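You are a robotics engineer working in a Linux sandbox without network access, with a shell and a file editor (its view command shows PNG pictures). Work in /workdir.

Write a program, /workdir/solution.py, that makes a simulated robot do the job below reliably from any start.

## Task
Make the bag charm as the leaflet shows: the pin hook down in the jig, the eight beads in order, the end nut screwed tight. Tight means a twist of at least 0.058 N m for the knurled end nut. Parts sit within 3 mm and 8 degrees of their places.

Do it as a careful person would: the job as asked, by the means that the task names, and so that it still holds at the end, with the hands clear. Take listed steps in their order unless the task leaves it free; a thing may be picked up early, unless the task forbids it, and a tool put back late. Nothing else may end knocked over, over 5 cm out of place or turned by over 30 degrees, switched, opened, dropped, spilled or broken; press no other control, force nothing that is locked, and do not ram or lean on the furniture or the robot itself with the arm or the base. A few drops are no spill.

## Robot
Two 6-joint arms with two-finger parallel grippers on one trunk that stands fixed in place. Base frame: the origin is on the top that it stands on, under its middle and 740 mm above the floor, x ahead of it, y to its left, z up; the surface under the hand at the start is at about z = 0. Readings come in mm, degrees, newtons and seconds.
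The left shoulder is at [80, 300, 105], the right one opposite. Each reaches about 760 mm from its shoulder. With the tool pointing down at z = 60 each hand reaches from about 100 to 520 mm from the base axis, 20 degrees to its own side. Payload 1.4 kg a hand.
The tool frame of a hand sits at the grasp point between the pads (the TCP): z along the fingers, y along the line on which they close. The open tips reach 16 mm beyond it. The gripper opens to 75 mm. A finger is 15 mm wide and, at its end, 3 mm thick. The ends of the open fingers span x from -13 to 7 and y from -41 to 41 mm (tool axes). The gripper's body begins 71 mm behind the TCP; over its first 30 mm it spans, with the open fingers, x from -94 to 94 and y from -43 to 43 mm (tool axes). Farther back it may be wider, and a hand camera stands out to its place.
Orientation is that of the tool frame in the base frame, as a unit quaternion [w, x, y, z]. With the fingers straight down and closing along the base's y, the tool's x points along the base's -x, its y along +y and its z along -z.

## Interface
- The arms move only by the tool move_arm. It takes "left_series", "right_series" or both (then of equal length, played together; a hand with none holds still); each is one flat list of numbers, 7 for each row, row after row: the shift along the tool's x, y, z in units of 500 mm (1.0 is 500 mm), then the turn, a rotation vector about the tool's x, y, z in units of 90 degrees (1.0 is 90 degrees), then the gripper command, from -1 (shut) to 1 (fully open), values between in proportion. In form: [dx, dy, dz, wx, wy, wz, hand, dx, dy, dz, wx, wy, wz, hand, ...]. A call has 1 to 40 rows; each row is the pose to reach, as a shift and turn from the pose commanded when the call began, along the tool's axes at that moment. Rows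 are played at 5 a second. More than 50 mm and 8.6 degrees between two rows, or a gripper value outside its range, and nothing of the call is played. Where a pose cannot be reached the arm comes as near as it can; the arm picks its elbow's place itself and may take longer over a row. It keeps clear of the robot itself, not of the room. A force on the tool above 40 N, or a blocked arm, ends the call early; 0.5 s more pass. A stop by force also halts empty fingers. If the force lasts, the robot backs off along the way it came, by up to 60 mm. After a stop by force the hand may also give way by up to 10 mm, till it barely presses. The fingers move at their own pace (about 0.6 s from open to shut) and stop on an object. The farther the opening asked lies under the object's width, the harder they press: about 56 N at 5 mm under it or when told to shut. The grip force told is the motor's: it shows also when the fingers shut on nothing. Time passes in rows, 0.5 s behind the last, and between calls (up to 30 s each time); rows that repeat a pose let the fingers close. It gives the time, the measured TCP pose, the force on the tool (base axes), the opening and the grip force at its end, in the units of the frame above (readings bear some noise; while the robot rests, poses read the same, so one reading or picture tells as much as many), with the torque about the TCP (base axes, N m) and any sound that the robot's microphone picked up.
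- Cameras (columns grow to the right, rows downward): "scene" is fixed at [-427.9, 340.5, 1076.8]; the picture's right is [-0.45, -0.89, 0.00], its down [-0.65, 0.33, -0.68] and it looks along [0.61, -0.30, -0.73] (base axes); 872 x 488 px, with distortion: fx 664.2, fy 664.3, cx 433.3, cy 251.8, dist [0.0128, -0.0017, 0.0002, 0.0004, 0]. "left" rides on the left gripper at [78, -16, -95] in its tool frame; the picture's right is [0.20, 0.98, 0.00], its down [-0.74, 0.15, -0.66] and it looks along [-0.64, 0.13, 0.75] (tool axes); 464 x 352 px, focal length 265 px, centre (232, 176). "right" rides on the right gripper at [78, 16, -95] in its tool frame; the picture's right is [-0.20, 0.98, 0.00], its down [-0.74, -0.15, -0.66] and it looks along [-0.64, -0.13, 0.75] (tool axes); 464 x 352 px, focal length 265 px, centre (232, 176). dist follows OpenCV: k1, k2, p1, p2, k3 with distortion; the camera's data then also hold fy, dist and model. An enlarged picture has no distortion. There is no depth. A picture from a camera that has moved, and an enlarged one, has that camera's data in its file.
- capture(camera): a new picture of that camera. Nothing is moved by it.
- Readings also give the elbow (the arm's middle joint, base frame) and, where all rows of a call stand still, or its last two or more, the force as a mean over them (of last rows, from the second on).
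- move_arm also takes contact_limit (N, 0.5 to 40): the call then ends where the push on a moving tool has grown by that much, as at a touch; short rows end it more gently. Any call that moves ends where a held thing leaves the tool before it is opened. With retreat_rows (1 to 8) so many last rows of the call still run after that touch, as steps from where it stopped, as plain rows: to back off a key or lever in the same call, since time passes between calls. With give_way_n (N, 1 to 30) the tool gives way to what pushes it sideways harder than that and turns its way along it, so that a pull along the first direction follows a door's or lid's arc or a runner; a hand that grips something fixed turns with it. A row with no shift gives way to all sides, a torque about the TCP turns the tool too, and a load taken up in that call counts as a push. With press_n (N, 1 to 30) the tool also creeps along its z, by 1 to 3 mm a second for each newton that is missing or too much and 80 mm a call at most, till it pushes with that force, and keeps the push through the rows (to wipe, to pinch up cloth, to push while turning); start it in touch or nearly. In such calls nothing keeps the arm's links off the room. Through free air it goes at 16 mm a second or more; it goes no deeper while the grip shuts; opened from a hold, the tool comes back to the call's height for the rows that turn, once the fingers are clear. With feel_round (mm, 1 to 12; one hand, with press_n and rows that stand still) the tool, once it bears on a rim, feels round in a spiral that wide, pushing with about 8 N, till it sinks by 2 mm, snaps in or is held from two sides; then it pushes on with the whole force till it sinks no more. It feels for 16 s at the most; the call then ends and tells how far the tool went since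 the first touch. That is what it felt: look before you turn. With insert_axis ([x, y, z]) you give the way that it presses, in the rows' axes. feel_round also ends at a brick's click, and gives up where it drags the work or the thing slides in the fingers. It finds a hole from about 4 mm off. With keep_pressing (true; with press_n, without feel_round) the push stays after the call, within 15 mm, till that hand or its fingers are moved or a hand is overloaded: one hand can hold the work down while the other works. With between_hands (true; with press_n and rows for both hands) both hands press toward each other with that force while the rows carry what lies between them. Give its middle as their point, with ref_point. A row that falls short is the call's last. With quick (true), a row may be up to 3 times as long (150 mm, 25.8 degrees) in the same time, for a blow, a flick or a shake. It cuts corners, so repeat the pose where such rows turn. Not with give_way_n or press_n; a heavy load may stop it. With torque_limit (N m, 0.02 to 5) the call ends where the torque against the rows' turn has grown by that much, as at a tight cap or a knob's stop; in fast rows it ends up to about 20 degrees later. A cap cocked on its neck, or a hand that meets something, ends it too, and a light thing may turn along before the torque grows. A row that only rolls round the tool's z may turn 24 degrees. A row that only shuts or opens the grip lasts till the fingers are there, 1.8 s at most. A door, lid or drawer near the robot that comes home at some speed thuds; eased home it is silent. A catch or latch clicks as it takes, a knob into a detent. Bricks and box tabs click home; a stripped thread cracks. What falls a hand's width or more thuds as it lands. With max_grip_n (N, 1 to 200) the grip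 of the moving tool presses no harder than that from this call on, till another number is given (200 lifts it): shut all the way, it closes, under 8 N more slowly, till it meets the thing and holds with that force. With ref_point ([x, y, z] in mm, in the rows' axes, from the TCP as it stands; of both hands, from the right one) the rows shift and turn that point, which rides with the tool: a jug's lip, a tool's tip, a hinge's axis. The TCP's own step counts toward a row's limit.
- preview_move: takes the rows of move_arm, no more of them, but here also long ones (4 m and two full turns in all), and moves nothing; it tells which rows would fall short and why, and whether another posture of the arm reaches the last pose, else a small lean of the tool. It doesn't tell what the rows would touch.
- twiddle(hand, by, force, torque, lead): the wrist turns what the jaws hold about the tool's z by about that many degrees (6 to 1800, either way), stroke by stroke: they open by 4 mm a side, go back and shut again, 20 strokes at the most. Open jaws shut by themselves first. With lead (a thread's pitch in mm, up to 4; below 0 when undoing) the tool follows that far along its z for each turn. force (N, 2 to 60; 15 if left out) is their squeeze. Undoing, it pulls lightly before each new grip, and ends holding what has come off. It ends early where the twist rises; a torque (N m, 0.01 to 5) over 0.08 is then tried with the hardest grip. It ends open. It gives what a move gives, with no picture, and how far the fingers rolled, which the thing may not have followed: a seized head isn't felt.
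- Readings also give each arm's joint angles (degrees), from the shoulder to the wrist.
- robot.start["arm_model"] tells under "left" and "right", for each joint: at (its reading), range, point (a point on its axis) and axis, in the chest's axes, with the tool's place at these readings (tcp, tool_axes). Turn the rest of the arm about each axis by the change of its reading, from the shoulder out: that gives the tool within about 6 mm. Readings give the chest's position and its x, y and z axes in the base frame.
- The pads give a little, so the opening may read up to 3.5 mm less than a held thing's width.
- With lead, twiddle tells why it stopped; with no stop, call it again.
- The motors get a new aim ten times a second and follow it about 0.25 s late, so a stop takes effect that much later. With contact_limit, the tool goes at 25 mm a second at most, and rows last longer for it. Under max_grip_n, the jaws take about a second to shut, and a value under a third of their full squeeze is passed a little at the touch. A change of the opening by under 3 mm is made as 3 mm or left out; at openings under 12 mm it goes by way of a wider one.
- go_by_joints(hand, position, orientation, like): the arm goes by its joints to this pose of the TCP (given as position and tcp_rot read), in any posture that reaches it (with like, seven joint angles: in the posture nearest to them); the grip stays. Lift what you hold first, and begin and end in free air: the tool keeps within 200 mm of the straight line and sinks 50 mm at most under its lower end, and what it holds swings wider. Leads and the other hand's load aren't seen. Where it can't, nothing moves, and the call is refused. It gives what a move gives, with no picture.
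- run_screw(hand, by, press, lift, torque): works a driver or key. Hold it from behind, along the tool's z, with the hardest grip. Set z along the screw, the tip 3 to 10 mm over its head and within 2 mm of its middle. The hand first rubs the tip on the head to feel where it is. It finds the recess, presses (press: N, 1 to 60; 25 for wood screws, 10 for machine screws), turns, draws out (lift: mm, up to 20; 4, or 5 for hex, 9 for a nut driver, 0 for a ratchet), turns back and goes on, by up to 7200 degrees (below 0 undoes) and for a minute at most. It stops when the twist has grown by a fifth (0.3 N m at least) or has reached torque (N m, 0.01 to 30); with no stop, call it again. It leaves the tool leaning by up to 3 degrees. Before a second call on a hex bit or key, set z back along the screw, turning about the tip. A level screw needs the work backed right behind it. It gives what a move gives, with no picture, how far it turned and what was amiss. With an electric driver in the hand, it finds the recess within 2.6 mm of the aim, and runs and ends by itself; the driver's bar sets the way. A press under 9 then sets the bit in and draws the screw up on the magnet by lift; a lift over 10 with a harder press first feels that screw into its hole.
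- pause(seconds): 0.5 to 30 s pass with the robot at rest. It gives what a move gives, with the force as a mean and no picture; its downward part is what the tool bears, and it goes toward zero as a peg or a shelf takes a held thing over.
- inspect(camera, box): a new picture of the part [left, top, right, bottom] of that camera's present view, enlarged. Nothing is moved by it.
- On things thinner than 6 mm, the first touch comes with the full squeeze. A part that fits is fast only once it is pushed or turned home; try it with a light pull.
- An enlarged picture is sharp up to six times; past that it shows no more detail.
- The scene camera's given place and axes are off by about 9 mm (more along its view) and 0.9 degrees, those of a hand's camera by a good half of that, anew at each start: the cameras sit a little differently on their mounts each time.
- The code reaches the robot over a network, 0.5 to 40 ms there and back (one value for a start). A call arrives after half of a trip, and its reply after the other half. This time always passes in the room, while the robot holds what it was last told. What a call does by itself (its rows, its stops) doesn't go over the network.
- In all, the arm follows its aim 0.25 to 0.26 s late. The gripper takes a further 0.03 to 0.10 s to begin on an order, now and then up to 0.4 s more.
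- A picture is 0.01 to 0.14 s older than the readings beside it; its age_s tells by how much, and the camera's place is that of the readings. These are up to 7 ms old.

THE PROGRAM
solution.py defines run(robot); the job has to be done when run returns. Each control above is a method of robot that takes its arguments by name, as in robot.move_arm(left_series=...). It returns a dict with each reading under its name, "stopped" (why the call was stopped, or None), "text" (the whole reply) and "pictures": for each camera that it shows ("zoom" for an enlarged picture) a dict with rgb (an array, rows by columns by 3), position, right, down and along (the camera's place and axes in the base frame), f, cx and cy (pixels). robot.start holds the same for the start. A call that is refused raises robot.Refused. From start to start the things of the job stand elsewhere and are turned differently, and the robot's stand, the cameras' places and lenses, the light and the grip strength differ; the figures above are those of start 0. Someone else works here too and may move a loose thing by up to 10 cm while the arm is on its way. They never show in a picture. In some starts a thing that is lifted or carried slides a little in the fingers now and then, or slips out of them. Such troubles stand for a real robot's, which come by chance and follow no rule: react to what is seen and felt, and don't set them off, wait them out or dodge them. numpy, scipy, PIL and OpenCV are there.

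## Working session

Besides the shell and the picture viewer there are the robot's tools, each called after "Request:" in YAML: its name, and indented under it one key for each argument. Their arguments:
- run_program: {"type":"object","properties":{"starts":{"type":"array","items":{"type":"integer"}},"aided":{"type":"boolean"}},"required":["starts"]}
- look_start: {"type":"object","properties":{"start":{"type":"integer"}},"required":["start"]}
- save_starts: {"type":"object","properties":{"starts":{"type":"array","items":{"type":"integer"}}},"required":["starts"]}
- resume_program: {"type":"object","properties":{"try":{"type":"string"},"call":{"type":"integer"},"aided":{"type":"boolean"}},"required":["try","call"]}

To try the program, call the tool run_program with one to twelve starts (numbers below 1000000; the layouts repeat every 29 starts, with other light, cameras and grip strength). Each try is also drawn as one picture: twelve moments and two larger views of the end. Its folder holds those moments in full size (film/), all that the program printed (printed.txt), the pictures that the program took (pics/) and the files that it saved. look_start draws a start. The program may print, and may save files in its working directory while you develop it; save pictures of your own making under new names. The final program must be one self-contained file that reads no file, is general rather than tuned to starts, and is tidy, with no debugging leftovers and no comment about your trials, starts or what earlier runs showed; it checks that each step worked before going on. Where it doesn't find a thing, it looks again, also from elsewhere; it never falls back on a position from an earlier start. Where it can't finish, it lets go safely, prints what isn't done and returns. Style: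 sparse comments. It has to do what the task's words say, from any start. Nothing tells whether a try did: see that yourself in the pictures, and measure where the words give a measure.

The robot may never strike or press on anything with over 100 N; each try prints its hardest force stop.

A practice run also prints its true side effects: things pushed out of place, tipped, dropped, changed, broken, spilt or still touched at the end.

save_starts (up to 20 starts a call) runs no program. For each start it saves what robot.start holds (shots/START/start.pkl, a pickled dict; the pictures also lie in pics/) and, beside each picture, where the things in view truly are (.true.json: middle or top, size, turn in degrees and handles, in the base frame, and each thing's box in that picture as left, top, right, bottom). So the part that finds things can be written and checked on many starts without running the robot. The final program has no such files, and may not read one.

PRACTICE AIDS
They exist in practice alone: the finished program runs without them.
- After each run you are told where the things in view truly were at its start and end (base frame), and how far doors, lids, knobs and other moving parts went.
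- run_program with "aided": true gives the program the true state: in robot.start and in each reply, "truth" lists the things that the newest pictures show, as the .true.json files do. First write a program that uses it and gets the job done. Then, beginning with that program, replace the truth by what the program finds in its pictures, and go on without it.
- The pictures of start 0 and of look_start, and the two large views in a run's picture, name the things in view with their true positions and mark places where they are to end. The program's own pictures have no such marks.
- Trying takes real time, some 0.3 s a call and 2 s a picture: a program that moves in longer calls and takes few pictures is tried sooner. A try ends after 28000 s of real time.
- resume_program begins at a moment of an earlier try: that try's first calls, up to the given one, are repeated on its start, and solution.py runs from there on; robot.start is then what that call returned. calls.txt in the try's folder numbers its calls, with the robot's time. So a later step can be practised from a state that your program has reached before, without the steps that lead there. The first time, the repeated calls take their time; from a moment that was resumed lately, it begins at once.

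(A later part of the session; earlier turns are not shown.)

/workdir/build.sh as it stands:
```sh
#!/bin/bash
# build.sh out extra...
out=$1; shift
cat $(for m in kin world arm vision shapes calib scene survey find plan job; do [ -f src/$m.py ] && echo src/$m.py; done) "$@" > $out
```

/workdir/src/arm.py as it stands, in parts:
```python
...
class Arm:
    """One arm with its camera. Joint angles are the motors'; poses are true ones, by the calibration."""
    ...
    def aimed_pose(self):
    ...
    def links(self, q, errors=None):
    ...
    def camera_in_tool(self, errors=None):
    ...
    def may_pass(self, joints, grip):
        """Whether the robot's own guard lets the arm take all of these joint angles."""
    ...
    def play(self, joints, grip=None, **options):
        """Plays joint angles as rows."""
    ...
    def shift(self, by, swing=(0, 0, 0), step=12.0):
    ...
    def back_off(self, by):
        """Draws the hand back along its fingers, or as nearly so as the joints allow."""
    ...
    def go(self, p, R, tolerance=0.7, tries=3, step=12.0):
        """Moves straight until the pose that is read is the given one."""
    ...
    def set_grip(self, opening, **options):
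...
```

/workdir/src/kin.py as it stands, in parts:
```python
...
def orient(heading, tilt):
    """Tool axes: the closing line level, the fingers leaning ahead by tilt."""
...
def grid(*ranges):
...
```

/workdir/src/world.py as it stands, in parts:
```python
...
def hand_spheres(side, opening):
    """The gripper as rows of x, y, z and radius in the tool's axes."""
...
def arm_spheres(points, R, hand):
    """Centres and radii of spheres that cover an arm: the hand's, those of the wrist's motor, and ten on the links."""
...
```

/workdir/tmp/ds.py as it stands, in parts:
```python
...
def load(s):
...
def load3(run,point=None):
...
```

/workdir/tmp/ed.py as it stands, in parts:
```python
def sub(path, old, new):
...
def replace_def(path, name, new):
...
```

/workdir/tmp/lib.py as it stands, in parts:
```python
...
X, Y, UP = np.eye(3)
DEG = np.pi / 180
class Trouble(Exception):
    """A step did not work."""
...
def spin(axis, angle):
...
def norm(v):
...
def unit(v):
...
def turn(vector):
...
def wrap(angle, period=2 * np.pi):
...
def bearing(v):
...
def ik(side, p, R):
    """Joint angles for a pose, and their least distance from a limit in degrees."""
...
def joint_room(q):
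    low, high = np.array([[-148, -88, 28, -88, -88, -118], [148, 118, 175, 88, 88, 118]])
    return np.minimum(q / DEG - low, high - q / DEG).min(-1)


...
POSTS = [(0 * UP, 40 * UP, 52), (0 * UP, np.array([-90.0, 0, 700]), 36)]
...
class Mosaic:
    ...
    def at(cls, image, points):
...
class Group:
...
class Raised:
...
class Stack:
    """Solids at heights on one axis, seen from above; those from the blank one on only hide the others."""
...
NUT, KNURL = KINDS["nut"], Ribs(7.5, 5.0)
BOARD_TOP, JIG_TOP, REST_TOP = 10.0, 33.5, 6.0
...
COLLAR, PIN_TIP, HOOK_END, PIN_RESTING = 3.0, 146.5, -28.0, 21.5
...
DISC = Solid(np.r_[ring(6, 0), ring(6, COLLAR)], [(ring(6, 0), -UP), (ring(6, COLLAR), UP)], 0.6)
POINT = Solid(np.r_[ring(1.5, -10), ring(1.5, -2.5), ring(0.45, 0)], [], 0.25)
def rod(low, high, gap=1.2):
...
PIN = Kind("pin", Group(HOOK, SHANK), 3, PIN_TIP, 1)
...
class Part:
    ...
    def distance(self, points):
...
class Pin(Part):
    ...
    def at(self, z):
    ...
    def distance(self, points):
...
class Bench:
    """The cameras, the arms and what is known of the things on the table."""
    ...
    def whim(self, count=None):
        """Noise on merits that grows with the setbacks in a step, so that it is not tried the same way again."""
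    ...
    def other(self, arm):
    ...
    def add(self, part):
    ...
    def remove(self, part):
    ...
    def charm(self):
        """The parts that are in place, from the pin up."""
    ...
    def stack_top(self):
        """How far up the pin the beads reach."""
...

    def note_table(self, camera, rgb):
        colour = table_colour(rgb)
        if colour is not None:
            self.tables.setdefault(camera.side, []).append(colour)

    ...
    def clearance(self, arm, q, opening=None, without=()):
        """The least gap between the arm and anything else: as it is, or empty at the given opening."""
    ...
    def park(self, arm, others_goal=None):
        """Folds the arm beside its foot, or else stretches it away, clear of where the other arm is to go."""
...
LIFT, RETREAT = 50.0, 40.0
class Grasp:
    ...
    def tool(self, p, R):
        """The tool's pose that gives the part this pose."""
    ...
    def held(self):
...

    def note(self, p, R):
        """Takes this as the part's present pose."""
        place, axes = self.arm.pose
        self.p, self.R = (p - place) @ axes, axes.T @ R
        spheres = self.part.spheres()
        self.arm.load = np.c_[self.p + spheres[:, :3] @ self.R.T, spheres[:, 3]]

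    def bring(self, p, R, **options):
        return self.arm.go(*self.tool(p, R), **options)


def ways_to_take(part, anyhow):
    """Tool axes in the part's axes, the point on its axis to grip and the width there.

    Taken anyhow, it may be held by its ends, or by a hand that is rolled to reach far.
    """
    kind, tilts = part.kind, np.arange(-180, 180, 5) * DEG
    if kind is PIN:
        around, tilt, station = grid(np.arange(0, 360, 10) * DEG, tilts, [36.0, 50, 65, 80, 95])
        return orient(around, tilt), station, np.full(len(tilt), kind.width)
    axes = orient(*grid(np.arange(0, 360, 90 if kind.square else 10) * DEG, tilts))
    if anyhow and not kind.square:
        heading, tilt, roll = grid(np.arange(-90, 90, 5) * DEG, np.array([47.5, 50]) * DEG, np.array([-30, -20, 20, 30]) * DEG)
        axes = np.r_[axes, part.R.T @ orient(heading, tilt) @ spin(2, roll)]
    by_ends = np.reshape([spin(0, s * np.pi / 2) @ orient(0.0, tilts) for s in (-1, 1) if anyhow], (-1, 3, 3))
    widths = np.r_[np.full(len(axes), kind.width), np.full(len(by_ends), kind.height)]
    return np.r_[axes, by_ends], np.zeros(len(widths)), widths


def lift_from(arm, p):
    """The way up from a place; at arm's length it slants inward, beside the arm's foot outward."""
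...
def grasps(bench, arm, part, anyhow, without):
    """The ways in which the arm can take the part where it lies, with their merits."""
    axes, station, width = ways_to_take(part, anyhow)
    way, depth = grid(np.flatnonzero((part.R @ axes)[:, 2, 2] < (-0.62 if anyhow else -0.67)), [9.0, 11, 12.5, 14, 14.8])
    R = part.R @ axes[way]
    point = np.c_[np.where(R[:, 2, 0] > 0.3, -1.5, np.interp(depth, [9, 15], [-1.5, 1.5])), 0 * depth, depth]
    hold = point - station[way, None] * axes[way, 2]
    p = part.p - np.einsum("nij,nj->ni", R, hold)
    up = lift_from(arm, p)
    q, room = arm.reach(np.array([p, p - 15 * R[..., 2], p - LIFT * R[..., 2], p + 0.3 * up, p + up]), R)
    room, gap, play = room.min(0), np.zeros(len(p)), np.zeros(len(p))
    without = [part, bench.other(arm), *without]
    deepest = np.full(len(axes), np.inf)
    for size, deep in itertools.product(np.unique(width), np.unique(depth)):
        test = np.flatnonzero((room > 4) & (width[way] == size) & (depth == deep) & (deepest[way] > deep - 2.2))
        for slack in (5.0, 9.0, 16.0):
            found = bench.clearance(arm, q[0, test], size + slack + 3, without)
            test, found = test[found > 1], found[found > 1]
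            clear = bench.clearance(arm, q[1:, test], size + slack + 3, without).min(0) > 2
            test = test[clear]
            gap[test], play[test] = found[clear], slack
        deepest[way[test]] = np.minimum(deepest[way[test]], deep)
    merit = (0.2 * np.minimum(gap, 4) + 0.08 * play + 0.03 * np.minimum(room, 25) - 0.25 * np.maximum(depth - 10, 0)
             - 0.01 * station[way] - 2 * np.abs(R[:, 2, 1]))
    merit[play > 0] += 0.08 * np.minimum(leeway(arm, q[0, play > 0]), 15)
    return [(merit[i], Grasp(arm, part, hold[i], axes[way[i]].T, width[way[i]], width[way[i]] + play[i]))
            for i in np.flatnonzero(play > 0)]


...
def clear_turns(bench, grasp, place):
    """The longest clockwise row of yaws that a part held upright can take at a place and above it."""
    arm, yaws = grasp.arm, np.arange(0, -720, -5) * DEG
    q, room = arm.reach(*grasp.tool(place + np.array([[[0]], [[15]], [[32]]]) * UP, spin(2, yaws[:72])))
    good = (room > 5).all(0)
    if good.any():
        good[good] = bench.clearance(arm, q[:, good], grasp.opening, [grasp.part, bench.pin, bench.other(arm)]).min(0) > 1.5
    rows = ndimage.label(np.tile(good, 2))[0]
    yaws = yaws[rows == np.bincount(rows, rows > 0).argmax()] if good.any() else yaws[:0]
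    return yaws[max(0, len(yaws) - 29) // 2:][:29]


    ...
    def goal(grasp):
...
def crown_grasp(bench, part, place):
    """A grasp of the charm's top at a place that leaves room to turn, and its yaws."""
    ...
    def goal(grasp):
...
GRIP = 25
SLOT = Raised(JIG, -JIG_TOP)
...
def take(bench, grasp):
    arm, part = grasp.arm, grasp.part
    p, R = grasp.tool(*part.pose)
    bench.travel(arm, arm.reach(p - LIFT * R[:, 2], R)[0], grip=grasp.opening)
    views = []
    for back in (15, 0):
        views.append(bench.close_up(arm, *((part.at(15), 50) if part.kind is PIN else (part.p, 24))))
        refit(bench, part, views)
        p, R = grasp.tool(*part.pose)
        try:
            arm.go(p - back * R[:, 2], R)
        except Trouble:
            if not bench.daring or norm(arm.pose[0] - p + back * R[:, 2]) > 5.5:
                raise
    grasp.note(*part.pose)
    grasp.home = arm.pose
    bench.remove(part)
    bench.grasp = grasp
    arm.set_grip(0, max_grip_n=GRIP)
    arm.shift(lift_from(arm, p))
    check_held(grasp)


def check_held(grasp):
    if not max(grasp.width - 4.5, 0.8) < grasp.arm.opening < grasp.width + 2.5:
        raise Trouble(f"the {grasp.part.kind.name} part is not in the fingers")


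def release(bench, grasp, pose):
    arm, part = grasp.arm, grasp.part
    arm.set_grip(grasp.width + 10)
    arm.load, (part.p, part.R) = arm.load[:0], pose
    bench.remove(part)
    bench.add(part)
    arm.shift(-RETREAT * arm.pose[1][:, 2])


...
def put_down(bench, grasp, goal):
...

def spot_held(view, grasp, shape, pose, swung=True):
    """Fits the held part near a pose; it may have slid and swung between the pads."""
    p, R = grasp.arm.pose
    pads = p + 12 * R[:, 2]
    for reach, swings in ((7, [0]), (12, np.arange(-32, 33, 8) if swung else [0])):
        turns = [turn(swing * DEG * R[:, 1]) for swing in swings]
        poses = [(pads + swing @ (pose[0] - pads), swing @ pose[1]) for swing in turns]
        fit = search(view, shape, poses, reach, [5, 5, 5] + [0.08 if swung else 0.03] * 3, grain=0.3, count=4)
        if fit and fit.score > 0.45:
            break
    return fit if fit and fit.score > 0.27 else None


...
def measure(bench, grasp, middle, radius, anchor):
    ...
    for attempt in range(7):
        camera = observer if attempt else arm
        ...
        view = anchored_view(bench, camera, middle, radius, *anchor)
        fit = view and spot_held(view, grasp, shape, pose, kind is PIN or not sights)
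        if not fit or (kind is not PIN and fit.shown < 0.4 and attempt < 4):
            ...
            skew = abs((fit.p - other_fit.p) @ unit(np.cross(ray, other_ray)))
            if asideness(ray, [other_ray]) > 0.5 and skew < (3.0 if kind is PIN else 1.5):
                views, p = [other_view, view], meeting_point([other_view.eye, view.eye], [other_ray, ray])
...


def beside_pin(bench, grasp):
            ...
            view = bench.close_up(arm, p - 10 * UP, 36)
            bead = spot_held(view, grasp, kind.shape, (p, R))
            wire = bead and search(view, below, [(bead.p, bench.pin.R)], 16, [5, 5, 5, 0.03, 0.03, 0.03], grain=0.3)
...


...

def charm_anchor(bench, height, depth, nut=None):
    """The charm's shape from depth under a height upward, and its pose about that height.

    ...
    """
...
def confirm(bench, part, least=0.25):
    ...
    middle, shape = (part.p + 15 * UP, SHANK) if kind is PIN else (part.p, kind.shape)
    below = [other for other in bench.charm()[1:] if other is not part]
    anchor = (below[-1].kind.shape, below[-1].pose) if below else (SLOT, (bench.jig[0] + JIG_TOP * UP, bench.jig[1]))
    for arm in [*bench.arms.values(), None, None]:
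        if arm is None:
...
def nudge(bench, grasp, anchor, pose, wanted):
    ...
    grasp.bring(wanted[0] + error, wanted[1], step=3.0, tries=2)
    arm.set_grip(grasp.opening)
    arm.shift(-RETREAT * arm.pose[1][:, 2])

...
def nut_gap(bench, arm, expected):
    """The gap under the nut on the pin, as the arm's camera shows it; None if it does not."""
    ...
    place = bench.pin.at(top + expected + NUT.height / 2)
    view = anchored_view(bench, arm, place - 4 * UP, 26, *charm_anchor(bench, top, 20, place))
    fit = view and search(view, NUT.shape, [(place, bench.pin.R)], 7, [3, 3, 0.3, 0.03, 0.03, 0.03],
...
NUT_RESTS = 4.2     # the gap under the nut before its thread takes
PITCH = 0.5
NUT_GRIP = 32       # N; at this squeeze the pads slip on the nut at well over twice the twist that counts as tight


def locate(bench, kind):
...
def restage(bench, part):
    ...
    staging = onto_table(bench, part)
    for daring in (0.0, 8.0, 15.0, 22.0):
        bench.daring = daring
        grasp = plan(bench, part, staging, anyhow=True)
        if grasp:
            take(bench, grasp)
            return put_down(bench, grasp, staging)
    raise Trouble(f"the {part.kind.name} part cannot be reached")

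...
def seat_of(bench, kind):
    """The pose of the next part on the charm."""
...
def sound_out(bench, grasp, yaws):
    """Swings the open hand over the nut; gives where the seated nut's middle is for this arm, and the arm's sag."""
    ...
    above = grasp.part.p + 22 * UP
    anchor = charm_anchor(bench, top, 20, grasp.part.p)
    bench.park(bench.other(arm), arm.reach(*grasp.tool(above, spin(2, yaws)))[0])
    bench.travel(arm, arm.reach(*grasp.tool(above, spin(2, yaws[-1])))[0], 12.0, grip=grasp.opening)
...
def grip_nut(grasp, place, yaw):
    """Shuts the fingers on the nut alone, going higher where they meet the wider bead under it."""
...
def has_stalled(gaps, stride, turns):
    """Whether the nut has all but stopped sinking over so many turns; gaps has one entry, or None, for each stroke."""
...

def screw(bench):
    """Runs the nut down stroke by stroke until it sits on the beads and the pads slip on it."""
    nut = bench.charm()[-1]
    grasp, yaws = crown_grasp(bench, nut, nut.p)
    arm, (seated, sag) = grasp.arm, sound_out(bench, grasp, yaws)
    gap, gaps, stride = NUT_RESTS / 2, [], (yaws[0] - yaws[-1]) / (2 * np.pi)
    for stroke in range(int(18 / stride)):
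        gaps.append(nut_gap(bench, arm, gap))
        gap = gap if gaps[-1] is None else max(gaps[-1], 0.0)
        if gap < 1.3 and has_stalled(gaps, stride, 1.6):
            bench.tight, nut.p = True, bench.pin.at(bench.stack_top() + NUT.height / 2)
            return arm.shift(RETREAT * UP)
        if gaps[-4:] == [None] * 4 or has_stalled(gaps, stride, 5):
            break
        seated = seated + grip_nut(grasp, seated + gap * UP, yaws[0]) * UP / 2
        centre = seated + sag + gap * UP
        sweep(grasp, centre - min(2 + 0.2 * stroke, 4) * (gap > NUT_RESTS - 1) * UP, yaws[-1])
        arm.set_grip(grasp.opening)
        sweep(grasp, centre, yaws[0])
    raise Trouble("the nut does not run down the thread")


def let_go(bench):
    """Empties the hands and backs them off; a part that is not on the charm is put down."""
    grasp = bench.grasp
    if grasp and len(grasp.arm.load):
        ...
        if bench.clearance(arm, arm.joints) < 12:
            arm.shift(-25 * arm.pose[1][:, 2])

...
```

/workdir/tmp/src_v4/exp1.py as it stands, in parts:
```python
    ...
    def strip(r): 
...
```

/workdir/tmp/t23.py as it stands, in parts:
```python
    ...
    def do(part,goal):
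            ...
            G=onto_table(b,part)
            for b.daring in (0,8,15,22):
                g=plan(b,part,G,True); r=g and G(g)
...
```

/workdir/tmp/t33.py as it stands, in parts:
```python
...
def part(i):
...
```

```bash
cd /workdir && cat > tmp/e2.py <<'E'
from ed import *
replace_def('plan','plan','''
def permitted(grasp):
    """Whether the robot's guard lets the hand go in, with a little to spare, and lift the part."""
    arm, (p, R) = grasp.arm, grasp.tool(*grasp.part.pose)
    nearest = min((foot for foot, _, _ in POSTS), key=lambda foot: norm(foot - p))
    steps = np.array([-LIFT * R[:, 2], -15 * R[:, 2], 2.5 * unit(nearest - p), lift_from(arm, p)])
    return arm.may_pass(arm.reach(p + steps, R)[0], grasp.opening)


def plan(bench, part, goal, anyhow=False, without=()):
    """The best grasp from which goal(grasp) finds a placing, or None."""
    best = {}
    for arm in bench.arms.values():
        for merit, grasp in sorted(grasps(bench, arm, part, anyhow, without), key=lambda option: -option[0]):
            pose = np.r_[grasp.R[:, 2], grasp.R[:, 0], grasp.p @ grasp.R[:, 2] // 15] if part.kind is PIN else grasp.R[:, 2]
            key = arm, tuple(np.round(pose, 2))
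            if key not in best and (not bench.daring or permitted(grasp)):
                best[key] = merit, grasp
    leaning = {arm: 3 * bench.whim() for arm in bench.arms.values()}
    options = [(merit + found[0] + leaning[grasp.arm], grasp)
               for merit, grasp in best.values() for found in [goal(grasp)] if found]
    return max(options, key=lambda option: option[0], default=(0, None))[1]
''')
sub('plan','''    q, room = arm.reach(*grasp.tool(place + np.array([[[0]], [[15]], [[32]]]) * UP, spin(2, yaws[:72])))
    good = (room > 5).all(0)
''','''    p, R = grasp.tool(place + np.array([[[0]], [[15]], [[32]]]) * UP, spin(2, yaws[:72]))
    q, room = arm.reach(p, R)
    good = (room > 5).all(0) & (arm.reach(p[0] - 25 * R[..., 2], R)[1] > 2)
''')
sub('job','''        try:
            arm.go(p - back * R[:, 2], R)
        except Trouble:
            if not bench.daring or norm(arm.pose[0] - p + back * R[:, 2]) > 5.5:
                raise
    grasp.note(*part.pose)
    grasp.home = arm.pose
    bench.remove(part)
    bench.grasp = grasp
    arm.set_grip(0, max_grip_n=GRIP)
    arm.shift(lift_from(arm, p))
    check_held(grasp)


def check_held(grasp):
    if not max(grasp.width - 4.5, 0.8) < grasp.arm.opening < grasp.width + 2.5:
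''','''        arm.go(p - back * R[:, 2], R)
    arm.set_grip(0, max_grip_n=GRIP)
    if not grasp.holds():
        arm.set_grip(grasp.opening)
        arm.back_off(RETREAT)
        raise Trouble(f"the fingers did not shut on the {part.kind.name} part")
    grasp.note(*part.pose)
    grasp.home, bench.grasp = arm.pose, grasp
    bench.remove(part)
    arm.shift(lift_from(arm, p))
    check_held(grasp)


def check_held(grasp):
    if not grasp.holds():
''')
sub('plan','''    def note(self, p, R):''','''    def holds(self):
        return max(self.width - 4.5, 0.8) < self.arm.opening < self.width + 2.5

    def note(self, p, R):''')
sub('plan','        return self.arm.go(*self.tool(p, R), **options)','        self.arm.go(*self.tool(p, R), **options)')
sub('job','''    bench.add(part)
    arm.shift(-RETREAT * arm.pose[1][:, 2])''','''    bench.add(part)
    arm.back_off(RETREAT)''')
sub('job','''    arm.set_grip(grasp.opening)
    arm.shift(-RETREAT * arm.pose[1][:, 2])''','''    arm.set_grip(grasp.opening)
    arm.back_off(RETREAT)''')
sub('job','''            arm.shift(-25 * arm.pose[1][:, 2])''','''            arm.back_off(25)''')
replace_def('job','sweep','''
def sweep(grasp, centre, yaw):
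    """Turns the hand about the vertical through centre."""
    start = bearing((grasp.arm.aimed_pose[1] @ grasp.R)[:, 0])
    angle = wrap(yaw - start)
    yaws = start + np.linspace(0, angle, int(abs(angle) / (8 * DEG)) + 2)
    grasp.arm.play(grasp.arm.reach(*grasp.tool(centre, spin(2, yaws)))[0])
''')
sub('job','''    for daring in (0.0, 8.0, 15.0, 22.0):
        bench.daring = daring
        grasp = plan(bench, part, staging, anyhow=True)
        if grasp:
            take(bench, grasp)
            return put_down(bench, grasp, staging)
''','''    for daring in (0.0, 12.0, 24.0, 40.0):
        bench.daring = daring
        grasp = plan(bench, part, staging, anyhow=True)
        if grasp:
            take(bench, grasp)
            return put_down(bench, grasp, staging)
        for arm in bench.arms.values():
            bench.park(arm)
''')
# measure
sub('job','''def spot_held(view, grasp, shape, pose, swung=True):
    """Fits the held part near a pose; it may have slid and swung between the pads."""
    p, R = grasp.arm.pose
    pads = p + 12 * R[:, 2]
    for reach, swings in ((7, [0]), (12, np.arange(-32, 33, 8) if swung else [0])):
        turns = [turn(swing * DEG * R[:, 1]) for swing in swings]
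        poses = [(pads + swing @ (pose[0] - pads), swing @ pose[1]) for swing in turns]
''','''def spot_held(view, grasp, shape, guesses, swung=True):
    """Fits the held part near one of these poses; it may have slid and swung between the pads."""
    p, R = grasp.arm.pose
    pads = p + 12 * R[:, 2]
    for reach, swings in ((7, [0]), (12, np.arange(-32, 33, 8) if swung else [0])):
        turns = [turn(swing * DEG * R[:, 1]) for swing in swings]
        poses = [(pads + swing @ (place - pads), swing @ axes) for swing in turns for place, axes in guesses]
''')
sub('job','''        fit = view and spot_held(view, grasp, shape, pose, kind is PIN or not sights)''','''        fit = view and spot_held(view, grasp, shape, [pose] + [grasp.held()] * bool(sights), kind is PIN or not sights)''')
sub('job','''skew < (3.0 if kind is PIN else 1.5):''','''skew < (3.0 if kind is PIN else 1.5) + 0.5 * max(attempt - 2, 0):''')
sub('job','''spot_held(view, grasp, kind.shape, (p, R))''','''spot_held(view, grasp, kind.shape, [(p, R)])''')
# anchors
replace_def('job','charm_anchor','''
def charm_anchor(bench, height, depth):
    """The charm's shape from depth under a height upward, and its pose about that height."""
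    pin, low = bench.pin, height - depth
    shapes = [Stack(levels)] if (levels := bench.levels(low)) else []
    if bench.charm()[-1].kind is not NUT:
        low = max(low, bench.stack_top())
        shapes += [Raised(POINT, PIN_TIP)] + [rod(low, PIN_TIP - 10, 0.5)] * bool(low < PIN_TIP - 12)
    return Raised(Group(*shapes), -height), (pin.at(height), pin.R)


def anchor_under(bench, kind, place):
    """The shape and pose of what shows of the charm just under a part at this place."""
    pin, middle = bench.pin, (place - bench.pin.p)[2]
    top = middle - kind.height / 2
    levels = [(shape, z) for shape, z in bench.levels(top - 24) if z < top]
    return Raised(Stack(levels + [(kind.shape, middle)], len(levels)), -top), (pin.at(top), pin.R)
''')
sub('scene','''    def note_table(self''','''    def levels(self, low):
        """The shapes and heights of the collar and the parts on the pin that reach above low."""
        parts = [(part.kind, (part.p - self.pin.p)[2]) for part in self.charm()[1:]]
        return [(DISC, 0.0)] * bool(low < COLLAR) + [(kind.shape, z) for kind, z in parts if z + kind.height / 2 > low]

    def note_table(self''')
sub('job','''    below = [other for other in bench.charm()[1:] if other is not part]
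    anchor = (below[-1].kind.shape, below[-1].pose) if below else (SLOT, (bench.jig[0] + JIG_TOP * UP, bench.jig[1]))
''','''    anchor = anchor_under(bench, kind, part.p) if len(bench.charm()) > 2 else (SLOT, seat_of(bench, PIN))
''')
sub('job','''*charm_anchor(bench, top, 20, place))''','''*anchor_under(bench, NUT, place))''')
sub('job','''    anchor = charm_anchor(bench, top, 20, grasp.part.p)
''','''    anchor = anchor_under(bench, NUT, grasp.part.p)
''')
# screw
replace_def('job','screw','''
def screw(bench):
    """Runs the nut down stroke by stroke until it sits on the beads and the pads slip on it under a rise in twist."""
    nut = bench.charm()[-1]
    grasp, yaws = crown_grasp(bench, nut, nut.p)
    arm, (seated, sag) = grasp.arm, sound_out(bench, grasp, yaws)
    gap, stride = NUT_RESTS / 2, (yaws[0] - yaws[-1]) / (2 * np.pi)
    gaps, free, seating = [], [], [0.0] * 3
    for stroke in range(int(20 / stride)):
        gaps.append(nut_gap(bench, arm, gap))
        gap = gap if gaps[-1] is None else max(gaps[-1], 0.0)
        twist = np.mean(seating[-3:]) - np.median(free + [WRIST_FRICTION] * 2)
        if gap < 1.3 and has_stalled(gaps, stride, 1.0 if twist > TIGHT_TWIST else 4.0):
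            bench.tight, nut.p = True, bench.pin.at(bench.stack_top() + NUT.height / 2)
            return arm.shift(RETREAT * UP)
        if gaps[-4:] == [None] * 4 or has_stalled(gaps, stride, 5):
            break
        seated = seated + grip_nut(grasp, seated + gap * UP, yaws[0]) * UP / 2
        centre = seated + sag + gap * UP
        sweep(grasp, centre - min(2 + 0.2 * stroke, 4) * (gap > NUT_RESTS - 1) * UP, yaws[-1])
        (seating if gap < 1.3 else free).append(arm.twist(3 if gap < 1.3 else 1))
        arm.set_grip(grasp.opening)
        sweep(grasp, centre, yaws[0])
    raise Trouble("the nut does not run down the thread")
''')
sub('job','''NUT_GRIP = 32       # N; at this squeeze the pads slip on the nut at well over twice the twist that counts as tight
''','''NUT_GRIP = 32       # N; at this squeeze the pads slip on the nut at well over twice the twist that counts as tight
WRIST_FRICTION, TIGHT_TWIST = 0.06, 0.11    # N m; the twist that is asked for is 0.058
''')
s=open('/workdir/src/arm.py').read().rstrip('\n')+'''

    def twist(self, count):
        """The torque on the tool about the vertical, as a mean of so many readings."""
        readings = [self.reading] + [self.robot.pause(seconds=0.5) for _ in range(count - 1)]
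        return np.mean([reading[self.side + "_torque"][2] for reading in readings])
'''
open('/workdir/src/arm.py','w').write(s)
E
PYTHONPATH=tmp python tmp/e2.py && ./build.sh tmp/lib.py && cd tmp && sed -i 's/for b.daring in (0,8,15,22)/for b.daring in (0,12,24,40)/; 1a NP=[0]\ndef mp(self,j,g): NP[0]+=1; return True\nArm.may_pass=mp' t23.py && export OMP_NUM_THREADS=1 OPENBLAS_NUM_THREADS=1 && (python t23.py 11 0 1 2 3 4 5 6 7 8 9 10 12 13 > p1.txt 2>&1 & python t23.py 14 15 16 17 18 19 20 21 22 23 24 25 26 27 28 > p2.txt 2>&1; wait); cat p1.txt p2.txt | python -c "
import sys
for l in sys.stdin:
    p=l.strip().split(' | '); print(p[0][:44],'|',' | '.join(x[:100] for x in p[1:] if 'STAGE' in x or 'then' in x or ('daring' in x and 'daring 0' not in x) or x.startswith('nut') or x.startswith('nu ')))"
```

```text
11 21/39s daring 0 | pin STAGE l t20/-23 z46 o16 -> (array([-0., -1.,  0.]), array([259.39, 267.02,   9.  ])) | then l t-25/-0 z41 o16 | orange STAGE l t46/-23 z15 o5 -> (array([0., 0., 1.]), array([256.6 , 162.34,  13.05])) | white STAGE r t48/15 z15 o5 -> (array([0., 0., 1.]), array([ 337.13, -140.  ,   10.5 ])) | nu r t30/0 z12 o16 d2
0 38/64s daring 0 | pin STAGE r t-0/17 z34 o16 -> (array([0.5 , 0.87, 0.  ]), array([ 229.39, -444.94,    9.  ])) | then r t-35/-0 z43 o16 | nu r t25/0 z11 o16 d2
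1 9/31s pi r t-35/-3 z40 o16 d0 | nu r t25/0 z11 o16 d2
2 8/33s pi r t-35/-3 z40 o16 d0 | nu l t25/0 z11 o16 d2
3 7/26s pi r t-35/-3 z40 o16 d0 | nu l t25/0 z11 o16 d2
4 6/29s pi r t-25/-3 z82 o16 d0 | nu l t25/0 z11 o16 d2
5 8/30s pi r t-35/-3 z40 o16 d0 | daring 24 | gold STAGE l t-35/0 z14 o16 -> (array([ 0., -0.,  1.]), array([305.13, 505.69,   6.  ])) | nu l t25/0 z11 o16 d2
6 7/29s pi r t-25/7 z38 o16 d0 | nu l t45/0 z12 o16 d2
7 8/30s pi r t-20/7 z52 o16 d0 | nu r t25/0 z11 o16 d2
8 8/26s pi r t-30/7 z39 o16 d0 | daring 12 | nut STAGE r t-35/0 z11 o16 -> (array([-0.,  0.,  1.]), array([305.13, -94.31,   9.1 ]))
9 8/27s pi r t-35/-3 z40 o16 d0 | nu r t25/0 z11 o16 d2
10 7/28s pi r t-30/7 z39 o16 d0 | nu l t25/0 z11 o16 d2
12 8/26s pi r t-35/-3 z40 o16 d0 | nu r t30/0 z12 o16 d2
13 6/24s pi r t-30/-3 z53 o16 d0 | nu l t25/0 z11 o16 d2
14 8/31s pi r t-35/-3 z40 o16 d0 | nu l t25/0 z11 o16 d2
15 6/23s pi r t-30/-3 z68 o16 d0 | nut STAGE r t5/0 z11 o16 -> (array([ 0.26,  0.97, -0.  ]), array([125.99,  74.23,   9.05]))
16 10/37s pi r t-30/7 z39 o16 d0 | nu r t25/0 z11 o16 d2
17 10/30s pi r t-25/7 z38 o16 d0 | nu l t25/0 z11 o16 d2
18 7/33s pi r t-25/7 z38 o16 d0 | nu l t25/0 z11 o16 d2
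19 8/30s pi l t-25/17 z38 o16 d0 | purple STAGE l t5/-0 z11 o16 -> (array([-0.5 ,  0.87, -0.  ]), array([152.98, 100.61,  10.62])) | nu l t25/0 z11 o16 d2
20 7/28s pi r t-35/-3 z40 o16 d0 | nu l t25/0 z11 o16 d2
21 8/32s pi r t-35/-3 z40 o16 d0 | nu l t25/0 z11 o16 d2
22 8/27s pi r t-35/-3 z40 o16 d0 | nu l t25/0 z11 o16 d2
23 8/31s pi r t-25/7 z38 o16 d0 | nu r t25/0 z11 o16 d2
24 4/19s pi r t-25/37 z39 o16 d0 | nu r t25/0 z11 o16 d2
25 6/26s pi l t-20/37 z38 o16 d0 | nu l t25/0 z11 o16 d2
26 7/26s pi r t-25/7 z38 o16 d0 | nut STAGE r t-0/0 z11 o16 -> (array([0.26, 0.97, 0.  ]), array([155.77, -36.89,   9.05]))
27 7/30s pi r t-30/-3 z68 o16 d0 | nu r t30/0 z12 o16 d2
28 7/29s pi r t-35/-3 z40 o16 d0 | nu l t25/0 z11 o16 d2
```

```bash
cd /workdir; grep -n "cannot be reached\|restage\|plan(orange\|plan(white" runs/026_start11/out.txt | cut -c1-190 | grep -v "> None" | head -30; cd tmp; cat > t52.py <<'E'
from ds import *
Arm.may_pass=lambda s,j,g:True
b,V=load3('026_11','thread4')
for part in [p for p in b.parts if p.p[0]>650]:
    p0=part.p.copy()
    for d in (-6,-3,0,3,6,9,12,15,20):
        part.p=p0+d*X; out=[]
        for b.daring in (0,12):
            G=[(m,g) for a in b.arms.values() for m,g in grasps(b,a,part,True,())]
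            if G:
                m,g=max(G,key=lambda x:x[0]); p,R=g.tool(*part.pose); out.append('%d: %s t%.0f roll%.0f z%.0f o%.0f'%(len(G),g.arm.side,np.degrees(np.arccos(-R[2,2])),np.degrees(np.arcsin(R[2,1])),g.p[2],g.opening-g.width))
            else: out.append('-')
        print(part.kind.name,part.p,out)
    part.p=p0
E
OMP_NUM_THREADS=1 python t52.py
```

```text
146: 397 c265  restage(white@[723.4 -35.8  10.3] z[0.33 0.74 0.58]) TROUBLE the white part cannot be reached
147: 397 c265 MISHAP thread the white part cannot be reached
159: 412 c273  plan(white@[  7.8 -90.3   9. ] z[0. 0. 1.]) -> grasp(right hp[-0.5  0.  11. ] axis[-0.64  0.   -0.77] open36)
199: 455 c308  restage(orange@[700.6  38.5  11.6] z[-0.  0.  1.]) TROUBLE the orange part cannot be reached
200: 455 c308 MISHAP thread the orange part cannot be reached
219: 472 c316  restage(orange@[700.6  38.2  11.6] z[-0.  0.  1.]) TROUBLE the orange part cannot be reached
220: 472 c316 MISHAP thread the orange part cannot be reached
239: 489 c324  restage(orange@[699.4  37.1  11.6] z[-0. -0.  1.]) TROUBLE the orange part cannot be reached
240: 489 c324 MISHAP thread the orange part cannot be reached
259: 506 c332  restage(orange@[700.1  38.5  11.6] z[-0.  0.  1.]) TROUBLE the orange part cannot be reached
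260: 506 c332 MISHAP thread the orange part cannot be reached
279: 522 c340  restage(orange@[699.4  39.1  11.6] z[-0.  0.  1.]) TROUBLE the orange part cannot be reached
280: 522 c340 MISHAP thread the orange part cannot be reached
299: 539 c348  restage(orange@[698.7  38.7  11.6] z[-0.  0.  1.]) TROUBLE the orange part cannot be reached
300: 539 c348 MISHAP thread the orange part cannot be reached
315: 554 c356   plan(orange@[696.6  40.1  11.6] z[ 0. -0.  1.]) -> grasp(left hp[ 1.4  0.  14.8] axis[-0.66 -0.38 -0.64] open30)
327: 579 c374  plan(orange@[254.6 167.7  11.6] z[ 0. -0.  1.]) -> grasp(right hp[-0.5  0.  11. ] axis[-0.5   0.   -0.87] open41)
346: 617 c396  plan(orange@[346.8 192.   11.6] z[ 0. -0.  1.]) -> grasp(right hp[-0.5  0.  11. ] axis[-0.71  0.   -0.71] open41)
390: 695 c454   plan(white@[708.1 -49.2   9. ] z[-0. -0.  1.]) -> grasp(right hp[ 1.4  0.  14.8] axis[-0.72  0.26 -0.64] open25)
402: 716 c471  plan(white@[ 400.  -177.4    9. ] z[ 0. -0.  1.]) -> grasp(right hp[-0.5  0.  11. ] axis[-0.5   0.   -0.87] open36)
orange [688.6   41.96  11.5 ] ['1: left t48 roll-22 z15 o5', '1: left t48 roll-22 z15 o5']
orange [691.6   41.96  11.5 ] ['-', '-']
orange [694.6   41.96  11.5 ] ['-', '-']
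orange [697.6   41.96  11.5 ] ['-', '-']
orange [700.6   41.96  11.5 ] ['-', '-']
orange [703.6   41.96  11.5 ] ['-', '-']
orange [706.6   41.96  11.5 ] ['-', '-']
orange [709.6   41.96  11.5 ] ['-', '-']
orange [714.6   41.96  11.5 ] ['-', '-']
white [717.43 -35.81  10.26] ['-', '-']
white [720.43 -35.81  10.26] ['-', '-']
white [723.43 -35.81  10.26] ['-', '-']
white [726.43 -35.81  10.26] ['-', '-']
white [729.43 -35.81  10.26] ['-', '-']
white [732.43 -35.81  10.26] ['-', '-']
white [735.43 -35.81  10.26] ['-', '-']
white [738.43 -35.81  10.26] ['-', '-']
white [743.43 -35.81  10.26] ['-', '-']
```

```bash
cd /workdir/tmp; cat > t53.py <<'E'
from ds import *
rng=np.random.default_rng(0)
for side in ('left',):
  for name,w,zc in (('orange',25,11.5),('white',20,9),('gold',18,4.5)):
    h,t,r=grid(np.arange(-180,180,5)*DEG,np.arange(30,100,2.5)*DEG,np.arange(-40,41,5)*DEG)
    R=orient(h,t)@spin(2,r); res=[]
    H=hand_spheres(side,w+8)
    for depth in (12.5,14.8):
        p0=np.array([0,0,zc])-R@[1.4,0,depth]
        C=p0[:,None]+H[:,:3]@np.swapaxes(R,1,2); gap=(C[...,2]-1.15*H[:,3]).min(1); ok=gap>0
        best=np.zeros(len(R))
        for rad in np.arange(640,780,2.):
            q,room=ik(side,p0[ok]+[60+rad,300,0],R[ok]); 
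            b=best[ok]; b[room>1]=rad; best[ok]=b
        for i in np.argsort(-best)[:5]:
            q=ik(side,p0[i]+[60+best[i],300,0],R[i])[0]
            print(name,depth,best[i],'h%.0f t%.1f r%.0f gap%.1f'%(h[i]/DEG,t[i]/DEG,r[i]/DEG,gap[i]),(q/DEG).round(0))
E
OMP_NUM_THREADS=1 python t53.py; python - <<'E'
import pickle
S=pickle.load(open('/workdir/shots/11/start.pkl','rb'))
print([j['range'] for j in S['arm_model']['left']['joints']] if 'joints' in S['arm_model']['left'] else S['arm_model']['left'])
E
```

```text
orange 12.5 698.0 h10 t52.5 r-25 gap0.3 [ -0.  71.  32.  26.  -8. -31.]
orange 12.5 698.0 h15 t52.5 r-25 gap0.3 [ -1.  72.  30.  27. -13. -35.]
orange 12.5 698.0 h0 t52.5 r-25 gap0.3 [  2.  72.  30.  26.   1. -24.]
orange 12.5 698.0 h5 t52.5 r-20 gap0.1 [  1.  72.  30.  26.  -4. -23.]
orange 12.5 698.0 h5 t52.5 r-25 gap0.3 [  1.  71.  32.  25.  -3. -28.]
orange 14.8 712.0 h5 t55.0 r-30 gap0.3 [  1.  73.  30.  23.  -3. -32.]
orange 14.8 712.0 h10 t55.0 r-30 gap0.3 [  0.  72.  30.  23.  -8. -36.]
orange 14.8 710.0 h0 t55.0 r-30 gap0.3 [  2.  73.  30.  23.   2. -29.]
orange 14.8 710.0 h15 t55.0 r-30 gap0.3 [ -1.  72.  31.  23. -13. -39.]
orange 14.8 708.0 h20 t55.0 r-30 gap0.3 [ -2.  72.  30.  25. -18. -43.]
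white 12.5 686.0 h10 t50.0 r-15 gap0.6 [ -1.  70.  31.  29.  -8. -22.]
white 12.5 686.0 h5 t50.0 r-15 gap0.6 [  0.  70.  32.  29.  -4. -18.]
white 12.5 686.0 h0 t50.0 r-15 gap0.6 [  1.  70.  31.  29.   1. -14.]
white 12.5 684.0 h15 t50.0 r-15 gap0.6 [ -2.  70.  31.  30. -13. -26.]
white 12.5 684.0 h-5 t50.0 r-15 gap0.6 [  2.  70.  31.  29.   5. -10.]
white 14.8 700.0 h15 t52.5 r-25 gap0.0 [ -1.  72.  30.  27. -13. -35.]
white 14.8 700.0 h5 t52.5 r-25 gap0.0 [  1.  71.  32.  25.  -3. -28.]
white 14.8 700.0 h10 t52.5 r-25 gap0.0 [ -0.  71.  32.  25.  -8. -31.]
white 14.8 700.0 h0 t52.5 r-25 gap0.0 [  2.  72.  30.  26.   1. -24.]
white 14.8 696.0 h20 t52.5 r-25 gap0.0 [ -2.  71.  31.  28. -17. -39.]
gold 12.5 0.0 h-180 t30.0 r-40 gap-4.8 [-26. -38. 158.  87.  13. 117.]
gold 12.5 0.0 h-180 t30.0 r-35 gap-4.4 [-24. -39. 158.  89.  12. 123.]
gold 12.5 0.0 h-180 t30.0 r-30 gap-3.9 [-22. -40. 158.  90.  11. 130.]
gold 12.5 0.0 h-180 t30.0 r-25 gap-3.4 [-20. -41. 158.  91.  10. 138.]
gold 12.5 0.0 h-180 t30.0 r-20 gap-2.9 [-16. -42. 158.  92.   8. 146.]
gold 14.8 666.0 h5 t45.0 r0 gap0.8 [-1. 69. 31. 36. -4. -4.]
gold 14.8 666.0 h0 t45.0 r0 gap0.8 [ 0. 69. 31. 35.  0. -0.]
gold 14.8 666.0 h-5 t45.0 r0 gap0.8 [ 1. 69. 31. 36.  4.  4.]
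gold 14.8 664.0 h10 t45.0 r0 gap0.8 [-2. 69. 31. 36. -8. -8.]
gold 14.8 664.0 h-10 t45.0 r0 gap0.8 [ 2. 69. 31. 36.  8.  8.]
{'at': [12.12, 24.79, 0.0, 71.62, 83.58, 89.9, 12.03], 'range': [[-148.0, 173.0], [-88.0, 118.0], [0.0, 0.0], [2.0, 175.0], [-88.0, 88.0], [2.0, 178.0], [-118.0, 118.0]], 'point': [[60.0, 300.0, -40.9], [79.5, 295.8, 0.0], [79.5, 295.8, 0.0], [187.8, 272.5, 239.7], [432.4, 220.0, 272.0], [471.0, 211.7, 198.0], [432.4, 220.0, 162.7]], 'axis': [[0.0, 0.0, -1.0], [0.21, 0.9777, 0.0], [0.0, 0.0, 0.0], [0.21, 0.9777, 0.0], [0.21, 0.9777, 0.0], [0.9777, -0.21, 0.0003], [0.0001, 0.0017, 1.0]], 'slides': [False, False, False, False, False, False, False], 'tcp': [388.4, 219.8, 31.7], 'tool_axes': [[-1.0, 0.0017, 0.0001], [0.0017, 1.0, -0.0017], [-0.0001, -0.0017, -1.0]]}
```

```bash
cd /workdir && cat > tmp/e3.py <<'E'
from ed import *
sub('kin','[-148, -88, 28, -88','[-148, -88, 24, -88')
sub('plan','''        heading, tilt, roll = grid(np.arange(-90, 90, 5) * DEG, np.array([47.5, 50]) * DEG, np.array([-30, -20, 20, 30]) * DEG)
''','''        heading, tilt, roll = grid(*[np.arange(*span) * DEG for span in ((-90, 90, 7.5), (47.5, 56, 1.25), (-30, 31, 5))])
''')
sub('plan','(-0.62 if anyhow else -0.67)','(-0.56 if anyhow else -0.67)')
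E
PYTHONPATH=tmp python tmp/e3.py && ./build.sh tmp/lib.py && cd tmp && time OMP_NUM_THREADS=1 python t52.py
```

```text
orange [688.6   41.96  11.5 ] ['11: left t49 roll-19 z15 o9', '11: left t49 roll-19 z15 o9']
orange [691.6   41.96  11.5 ] ['3: left t49 roll-22 z15 o5', '3: left t49 roll-22 z15 o5']
orange [694.6   41.96  11.5 ] ['1: left t49 roll-22 z15 o5', '1: left t49 roll-22 z15 o5']
orange [697.6   41.96  11.5 ] ['-', '-']
orange [700.6   41.96  11.5 ] ['-', '-']
orange [703.6   41.96  11.5 ] ['-', '-']
orange [706.6   41.96  11.5 ] ['-', '-']
orange [709.6   41.96  11.5 ] ['-', '-']
orange [714.6   41.96  11.5 ] ['-', '-']
white [717.43 -35.81  10.26] ['1: right t52 roll20 z15 o5', '1: right t52 roll20 z15 o5']
white [720.43 -35.81  10.26] ['-', '-']
white [723.43 -35.81  10.26] ['-', '-']
white [726.43 -35.81  10.26] ['-', '-']
white [729.43 -35.81  10.26] ['-', '-']
white [732.43 -35.81  10.26] ['-', '-']
white [735.43 -35.81  10.26] ['-', '-']
white [738.43 -35.81  10.26] ['-', '-']
white [743.43 -35.81  10.26] ['-', '-']
real	0m39.521s
user	0m37.735s
sys	0m1.574s
```

```bash
cd /workdir/tmp; cat > t54.py <<'E'
from ds import *
b,V=load3('026_11','thread4')
print([(p.kind.name,p.p.round(0)) for p in b.parts], b.leaflet, b.jig[0])
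for a in b.arms.values(): print(a.errors[:6]/DEG,a.errors[6:12]/DEG,a.errors[18:21],a.errors[21:]/DEG)
part=[p for p in b.parts if p.kind.name=='orange'][0]; part.p=np.array([700.,38.5,11.6]); arm=b.arms['left']
axes,station,width=ways_to_take(part,True); R=part.R@axes; R=R[R[:,2,2]<-.56]
p=part.p-R@[1.5,0,14.8]; up=lift_from(arm,p)
q,room=arm.reach(np.array([p,p-15*R[...,2],p-LIFT*R[...,2],p+.3*up,p+up]),R)
for i in np.argsort(-room.min(0))[:200:8]:
    C,rad=arm_spheres(*arm.links(q[0,i]),hand_spheres('left',33)); d=b.distance(C[:-3],[part])-1.15*rad[:-3]
    print('t%.1f r%.0f'%(np.degrees(np.arccos(-R[i,2,2])),np.degrees(np.arcsin(R[i,2,1]))),room[:,i].round(0),d.argmin(),d.min().round(1),C[d.argmin()].round(0),b.clearance(arm,q[:,i],33,[part,b.other(arm)]).round(1))
print(room.min(0).max())
E
OMP_NUM_THREADS=1 python t54.py
```

```text
[('teal', array([ 314., -109.,   10.])), ('purple', array([340.,  95.,   9.])), ('orange', array([695.,  42.,  11.])), ('pink', array([542.,  39.,  19.])), ('green', array([106.,  39.,  18.])), ('white', array([723., -36.,  10.])), ('gold', array([288.,  -9.,   5.])), ('black', array([162., -22.,  20.])), ('nut', array([439., -82.,   8.])), ('gold', array([352., -17.,  41.])), ('teal', array([352., -17.,  56.])), ('white', array([352., -17.,  75.]))] (array([422., 246.,   0.]), np.float64(-0.2753090136421483)) [352.06 -16.54   0.03]
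[-0.43  1.02 -0.49 -0.54 -0.72  2.29] [-0.   -0.02  0.03  0.32  0.66  0.  ] [2.63 1.26 0.49] [ 0.03 -0.98  0.27]
[ 0.09 -0.04 -0.29  5.47 -1.22  0.24] [ 0.    0.01  0.03  0.2   1.11 -0.  ] [ 2.35 -1.97 -5.55] [-0.14 -0.41  0.06]
t55.0 r24 [25. 32. 45. 30. 39.] 70 -16.3 [593. 131.  14.] [-16.3  -6.5  15.6  -5.4  33.6]
t55.0 r20 [23. 30. 43. 28. 37.] 70 -18.0 [578. 110.  12.] [-18.   -9.4  10.7  -3.   28.7]
t53.8 r24 [22. 29. 42. 27. 37.] 70 -16.3 [593. 131.  17.] [-16.3  -4.2  19.1  -4.6  35.7]
t55.0 r-8 [21. 29. 42. 26. 36.] 70 -19.4 [561.  64.  15.] [-19.4 -10.8  11.1  -4.4  24.7]
t55.0 r4 [20. 28. 42. 26. 36.] 70 -14.7 [566.  84.  11.] [-14.7  -9.7   4.8  -3.6  23.1]
t53.8 r-24 [20. 28. 41. 26. 35.] 70 -15.8 [560.  38.  30.] [-15.8 -13.5  11.1  -7.3  28.9]
t55.0 r-24 [19. 27. 41. 25. 35.] 70 -8.6 [561.  56.  27.] [-8.6 -6.6 18.8 -4.  31.1]
t55.0 r4 [19. 27. 40. 25. 34.] 70 -23.5 [562.  66.  11.] [-23.5 -14.9   6.4  -8.4  23.2]
t55.0 r-16 [18. 26. 40. 24. 34.] 70 -14.2 [562.  69.  20.] [-14.2  -4.5  12.3   1.2  31.4]
t53.8 r-12 [17. 26. 39. 24. 34.] 70 -17.5 [559.  39.  20.] [-17.5 -23.1   2.8 -16.9  19.9]
t53.8 r24 [17. 24. 37. 23. 33.] 70 -7.3 [621. 155.  17.] [-7.3  1.5  5.4  7.7 28.9]
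t53.8 r4 [16. 25. 39. 23. 33.] 70 -12.9 [566.  84.  14.] [-12.9  -6.6   7.5  -0.6  25.4]
t55.0 r16 [16. 23. 36. 22. 33.] 70 -13.2 [609. 147.  11.] [-13.2  -4.5  12.   -0.2  30.1]
t53.8 r12 [15. 23. 37. 21. 32.] 70 -16.7 [591. 129.  13.] [-16.7  -6.9  17.   -4.5  33.7]
t52.5 r20 [14. 23. 36. 21. 32.] 70 -11.9 [601. 139.  18.] [-11.9  -2.8  24.5  -4.   35.2]
t53.8 r16 [14. 23. 37. 21. 32.] 70 -14.5 [567.  87.  14.] [-14.5  -6.6   7.6  -0.9  25.9]
t55.0 r-12 [13. 22. 35. 20. 31.] 70 -17.0 [564.   2.  17.] [-17.   -8.4  11.7  -2.   18.7]
t51.2 r23 [13. 22. 36. 20. 31.] 70 -16.7 [594. 130.  23.] [-16.7  -3.7  26.3  -2.   40. ]
t52.5 r-12 [12. 21. 36. 19. 30.] 70 -11.1 [561.  57.  23.] [-11.1  -9.   14.8  -6.2  28.1]
t51.2 r23 [11. 20. 34. 19. 30.] 70 -6.4 [606. 144.  23.] [-6.4  1.  27.   0.5 38.2]
t52.5 r-4 [11. 21. 36. 18. 30.] 70 -14.9 [563.  71.  19.] [-14.9  -4.8  14.    0.6  31.2]
t55.0 r-16 [10. 20. 35. 18. 30.] 70 -9.0 [568.  86.  20.] [-9.  -1.6 13.5  5.1 30.6]
t52.5 r-4 [10. 20. 35. 18. 29.] 70 -15.2 [560.  52.  19.] [-15.2 -16.2   7.3 -12.4  22.7]
t52.5 r12 [ 9. 19. 34. 17. 29.] 70 -15.4 [591. 129.  17.] [-15.4  -4.   20.5  -3.8  36.3]
t51.2 r19 [ 8. 18. 33. 17. 28.] 70 -12.0 [601. 139.  21.] [-12.   -2.5  28.4  -2.7  37.4]
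25.139973513475567
```

View /workdir/shots/11/pics/000_scene.png

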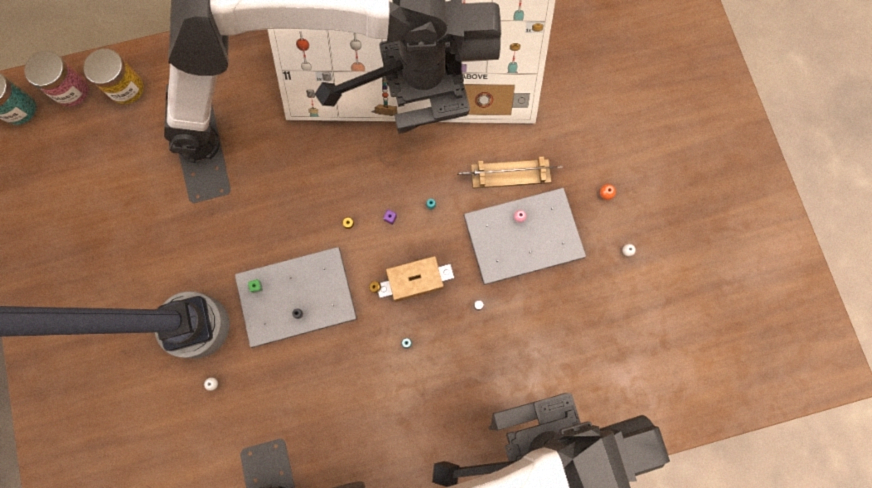

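```bash
cd /workdir/tmp; cat > t55.py <<'E'
from ds import *
M=[]
for s in range(29):
    start=pickle.load(open(f'/workdir/shots/{s}/start.pkl','rb')); b=Bench(types.SimpleNamespace(start=start))
    M.append([a.mount[0] for a in b.arms.values()])
M=np.array(M); print(M.mean(0),M.std(0),M.min(0),M.max(0))
for r in ('026_0','026_3','026_5','026_11','026_15','026_19'):
    b,V=load3(r); print(r,[(a.mount[0].round(0),a.camera_in_tool()[0].round(0)) for a in b.arms.values()])
E
OMP_NUM_THREADS=1 python t55.py
```

```text
[[ 77.96 -16.16 -94.54]
 [ 77.86  16.14 -94.99]] [[0.78 0.25 0.64]
 [0.2  0.22 0.2 ]] [[ 77.48 -16.75 -94.97]
 [ 77.42  15.83 -95.46]] [[ 81.97 -15.67 -91.27]
 [ 78.3   16.63 -94.48]]
026_0 [(array([ 78., -16., -95.]), array([  79.,  -14., -101.])), (array([ 78.,  16., -95.]), array([ 87.,  21., -98.]))]
026_3 [(array([ 78., -16., -95.]), array([ 81., -16., -94.])), (array([ 77.,  16., -95.]), array([ 68.,  13., -83.]))]
026_5 [(array([ 78., -16., -95.]), array([ 82., -18., -93.])), (array([ 78.,  16., -95.]), array([  78.,   17., -101.]))]
026_11 [(array([ 78., -16., -94.]), array([ 83., -18., -96.])), (array([ 78.,  16., -95.]), array([ 81.,   9., -94.]))]
026_15 [(array([ 78., -16., -95.]), array([ 82., -11., -93.])), (array([ 78.,  16., -95.]), array([ 75.,  11., -97.]))]
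026_19 [(array([ 78., -16., -94.]), array([ 79., -15., -97.])), (array([ 78.,  16., -95.]), array([ 79.,  21., -97.]))]
```

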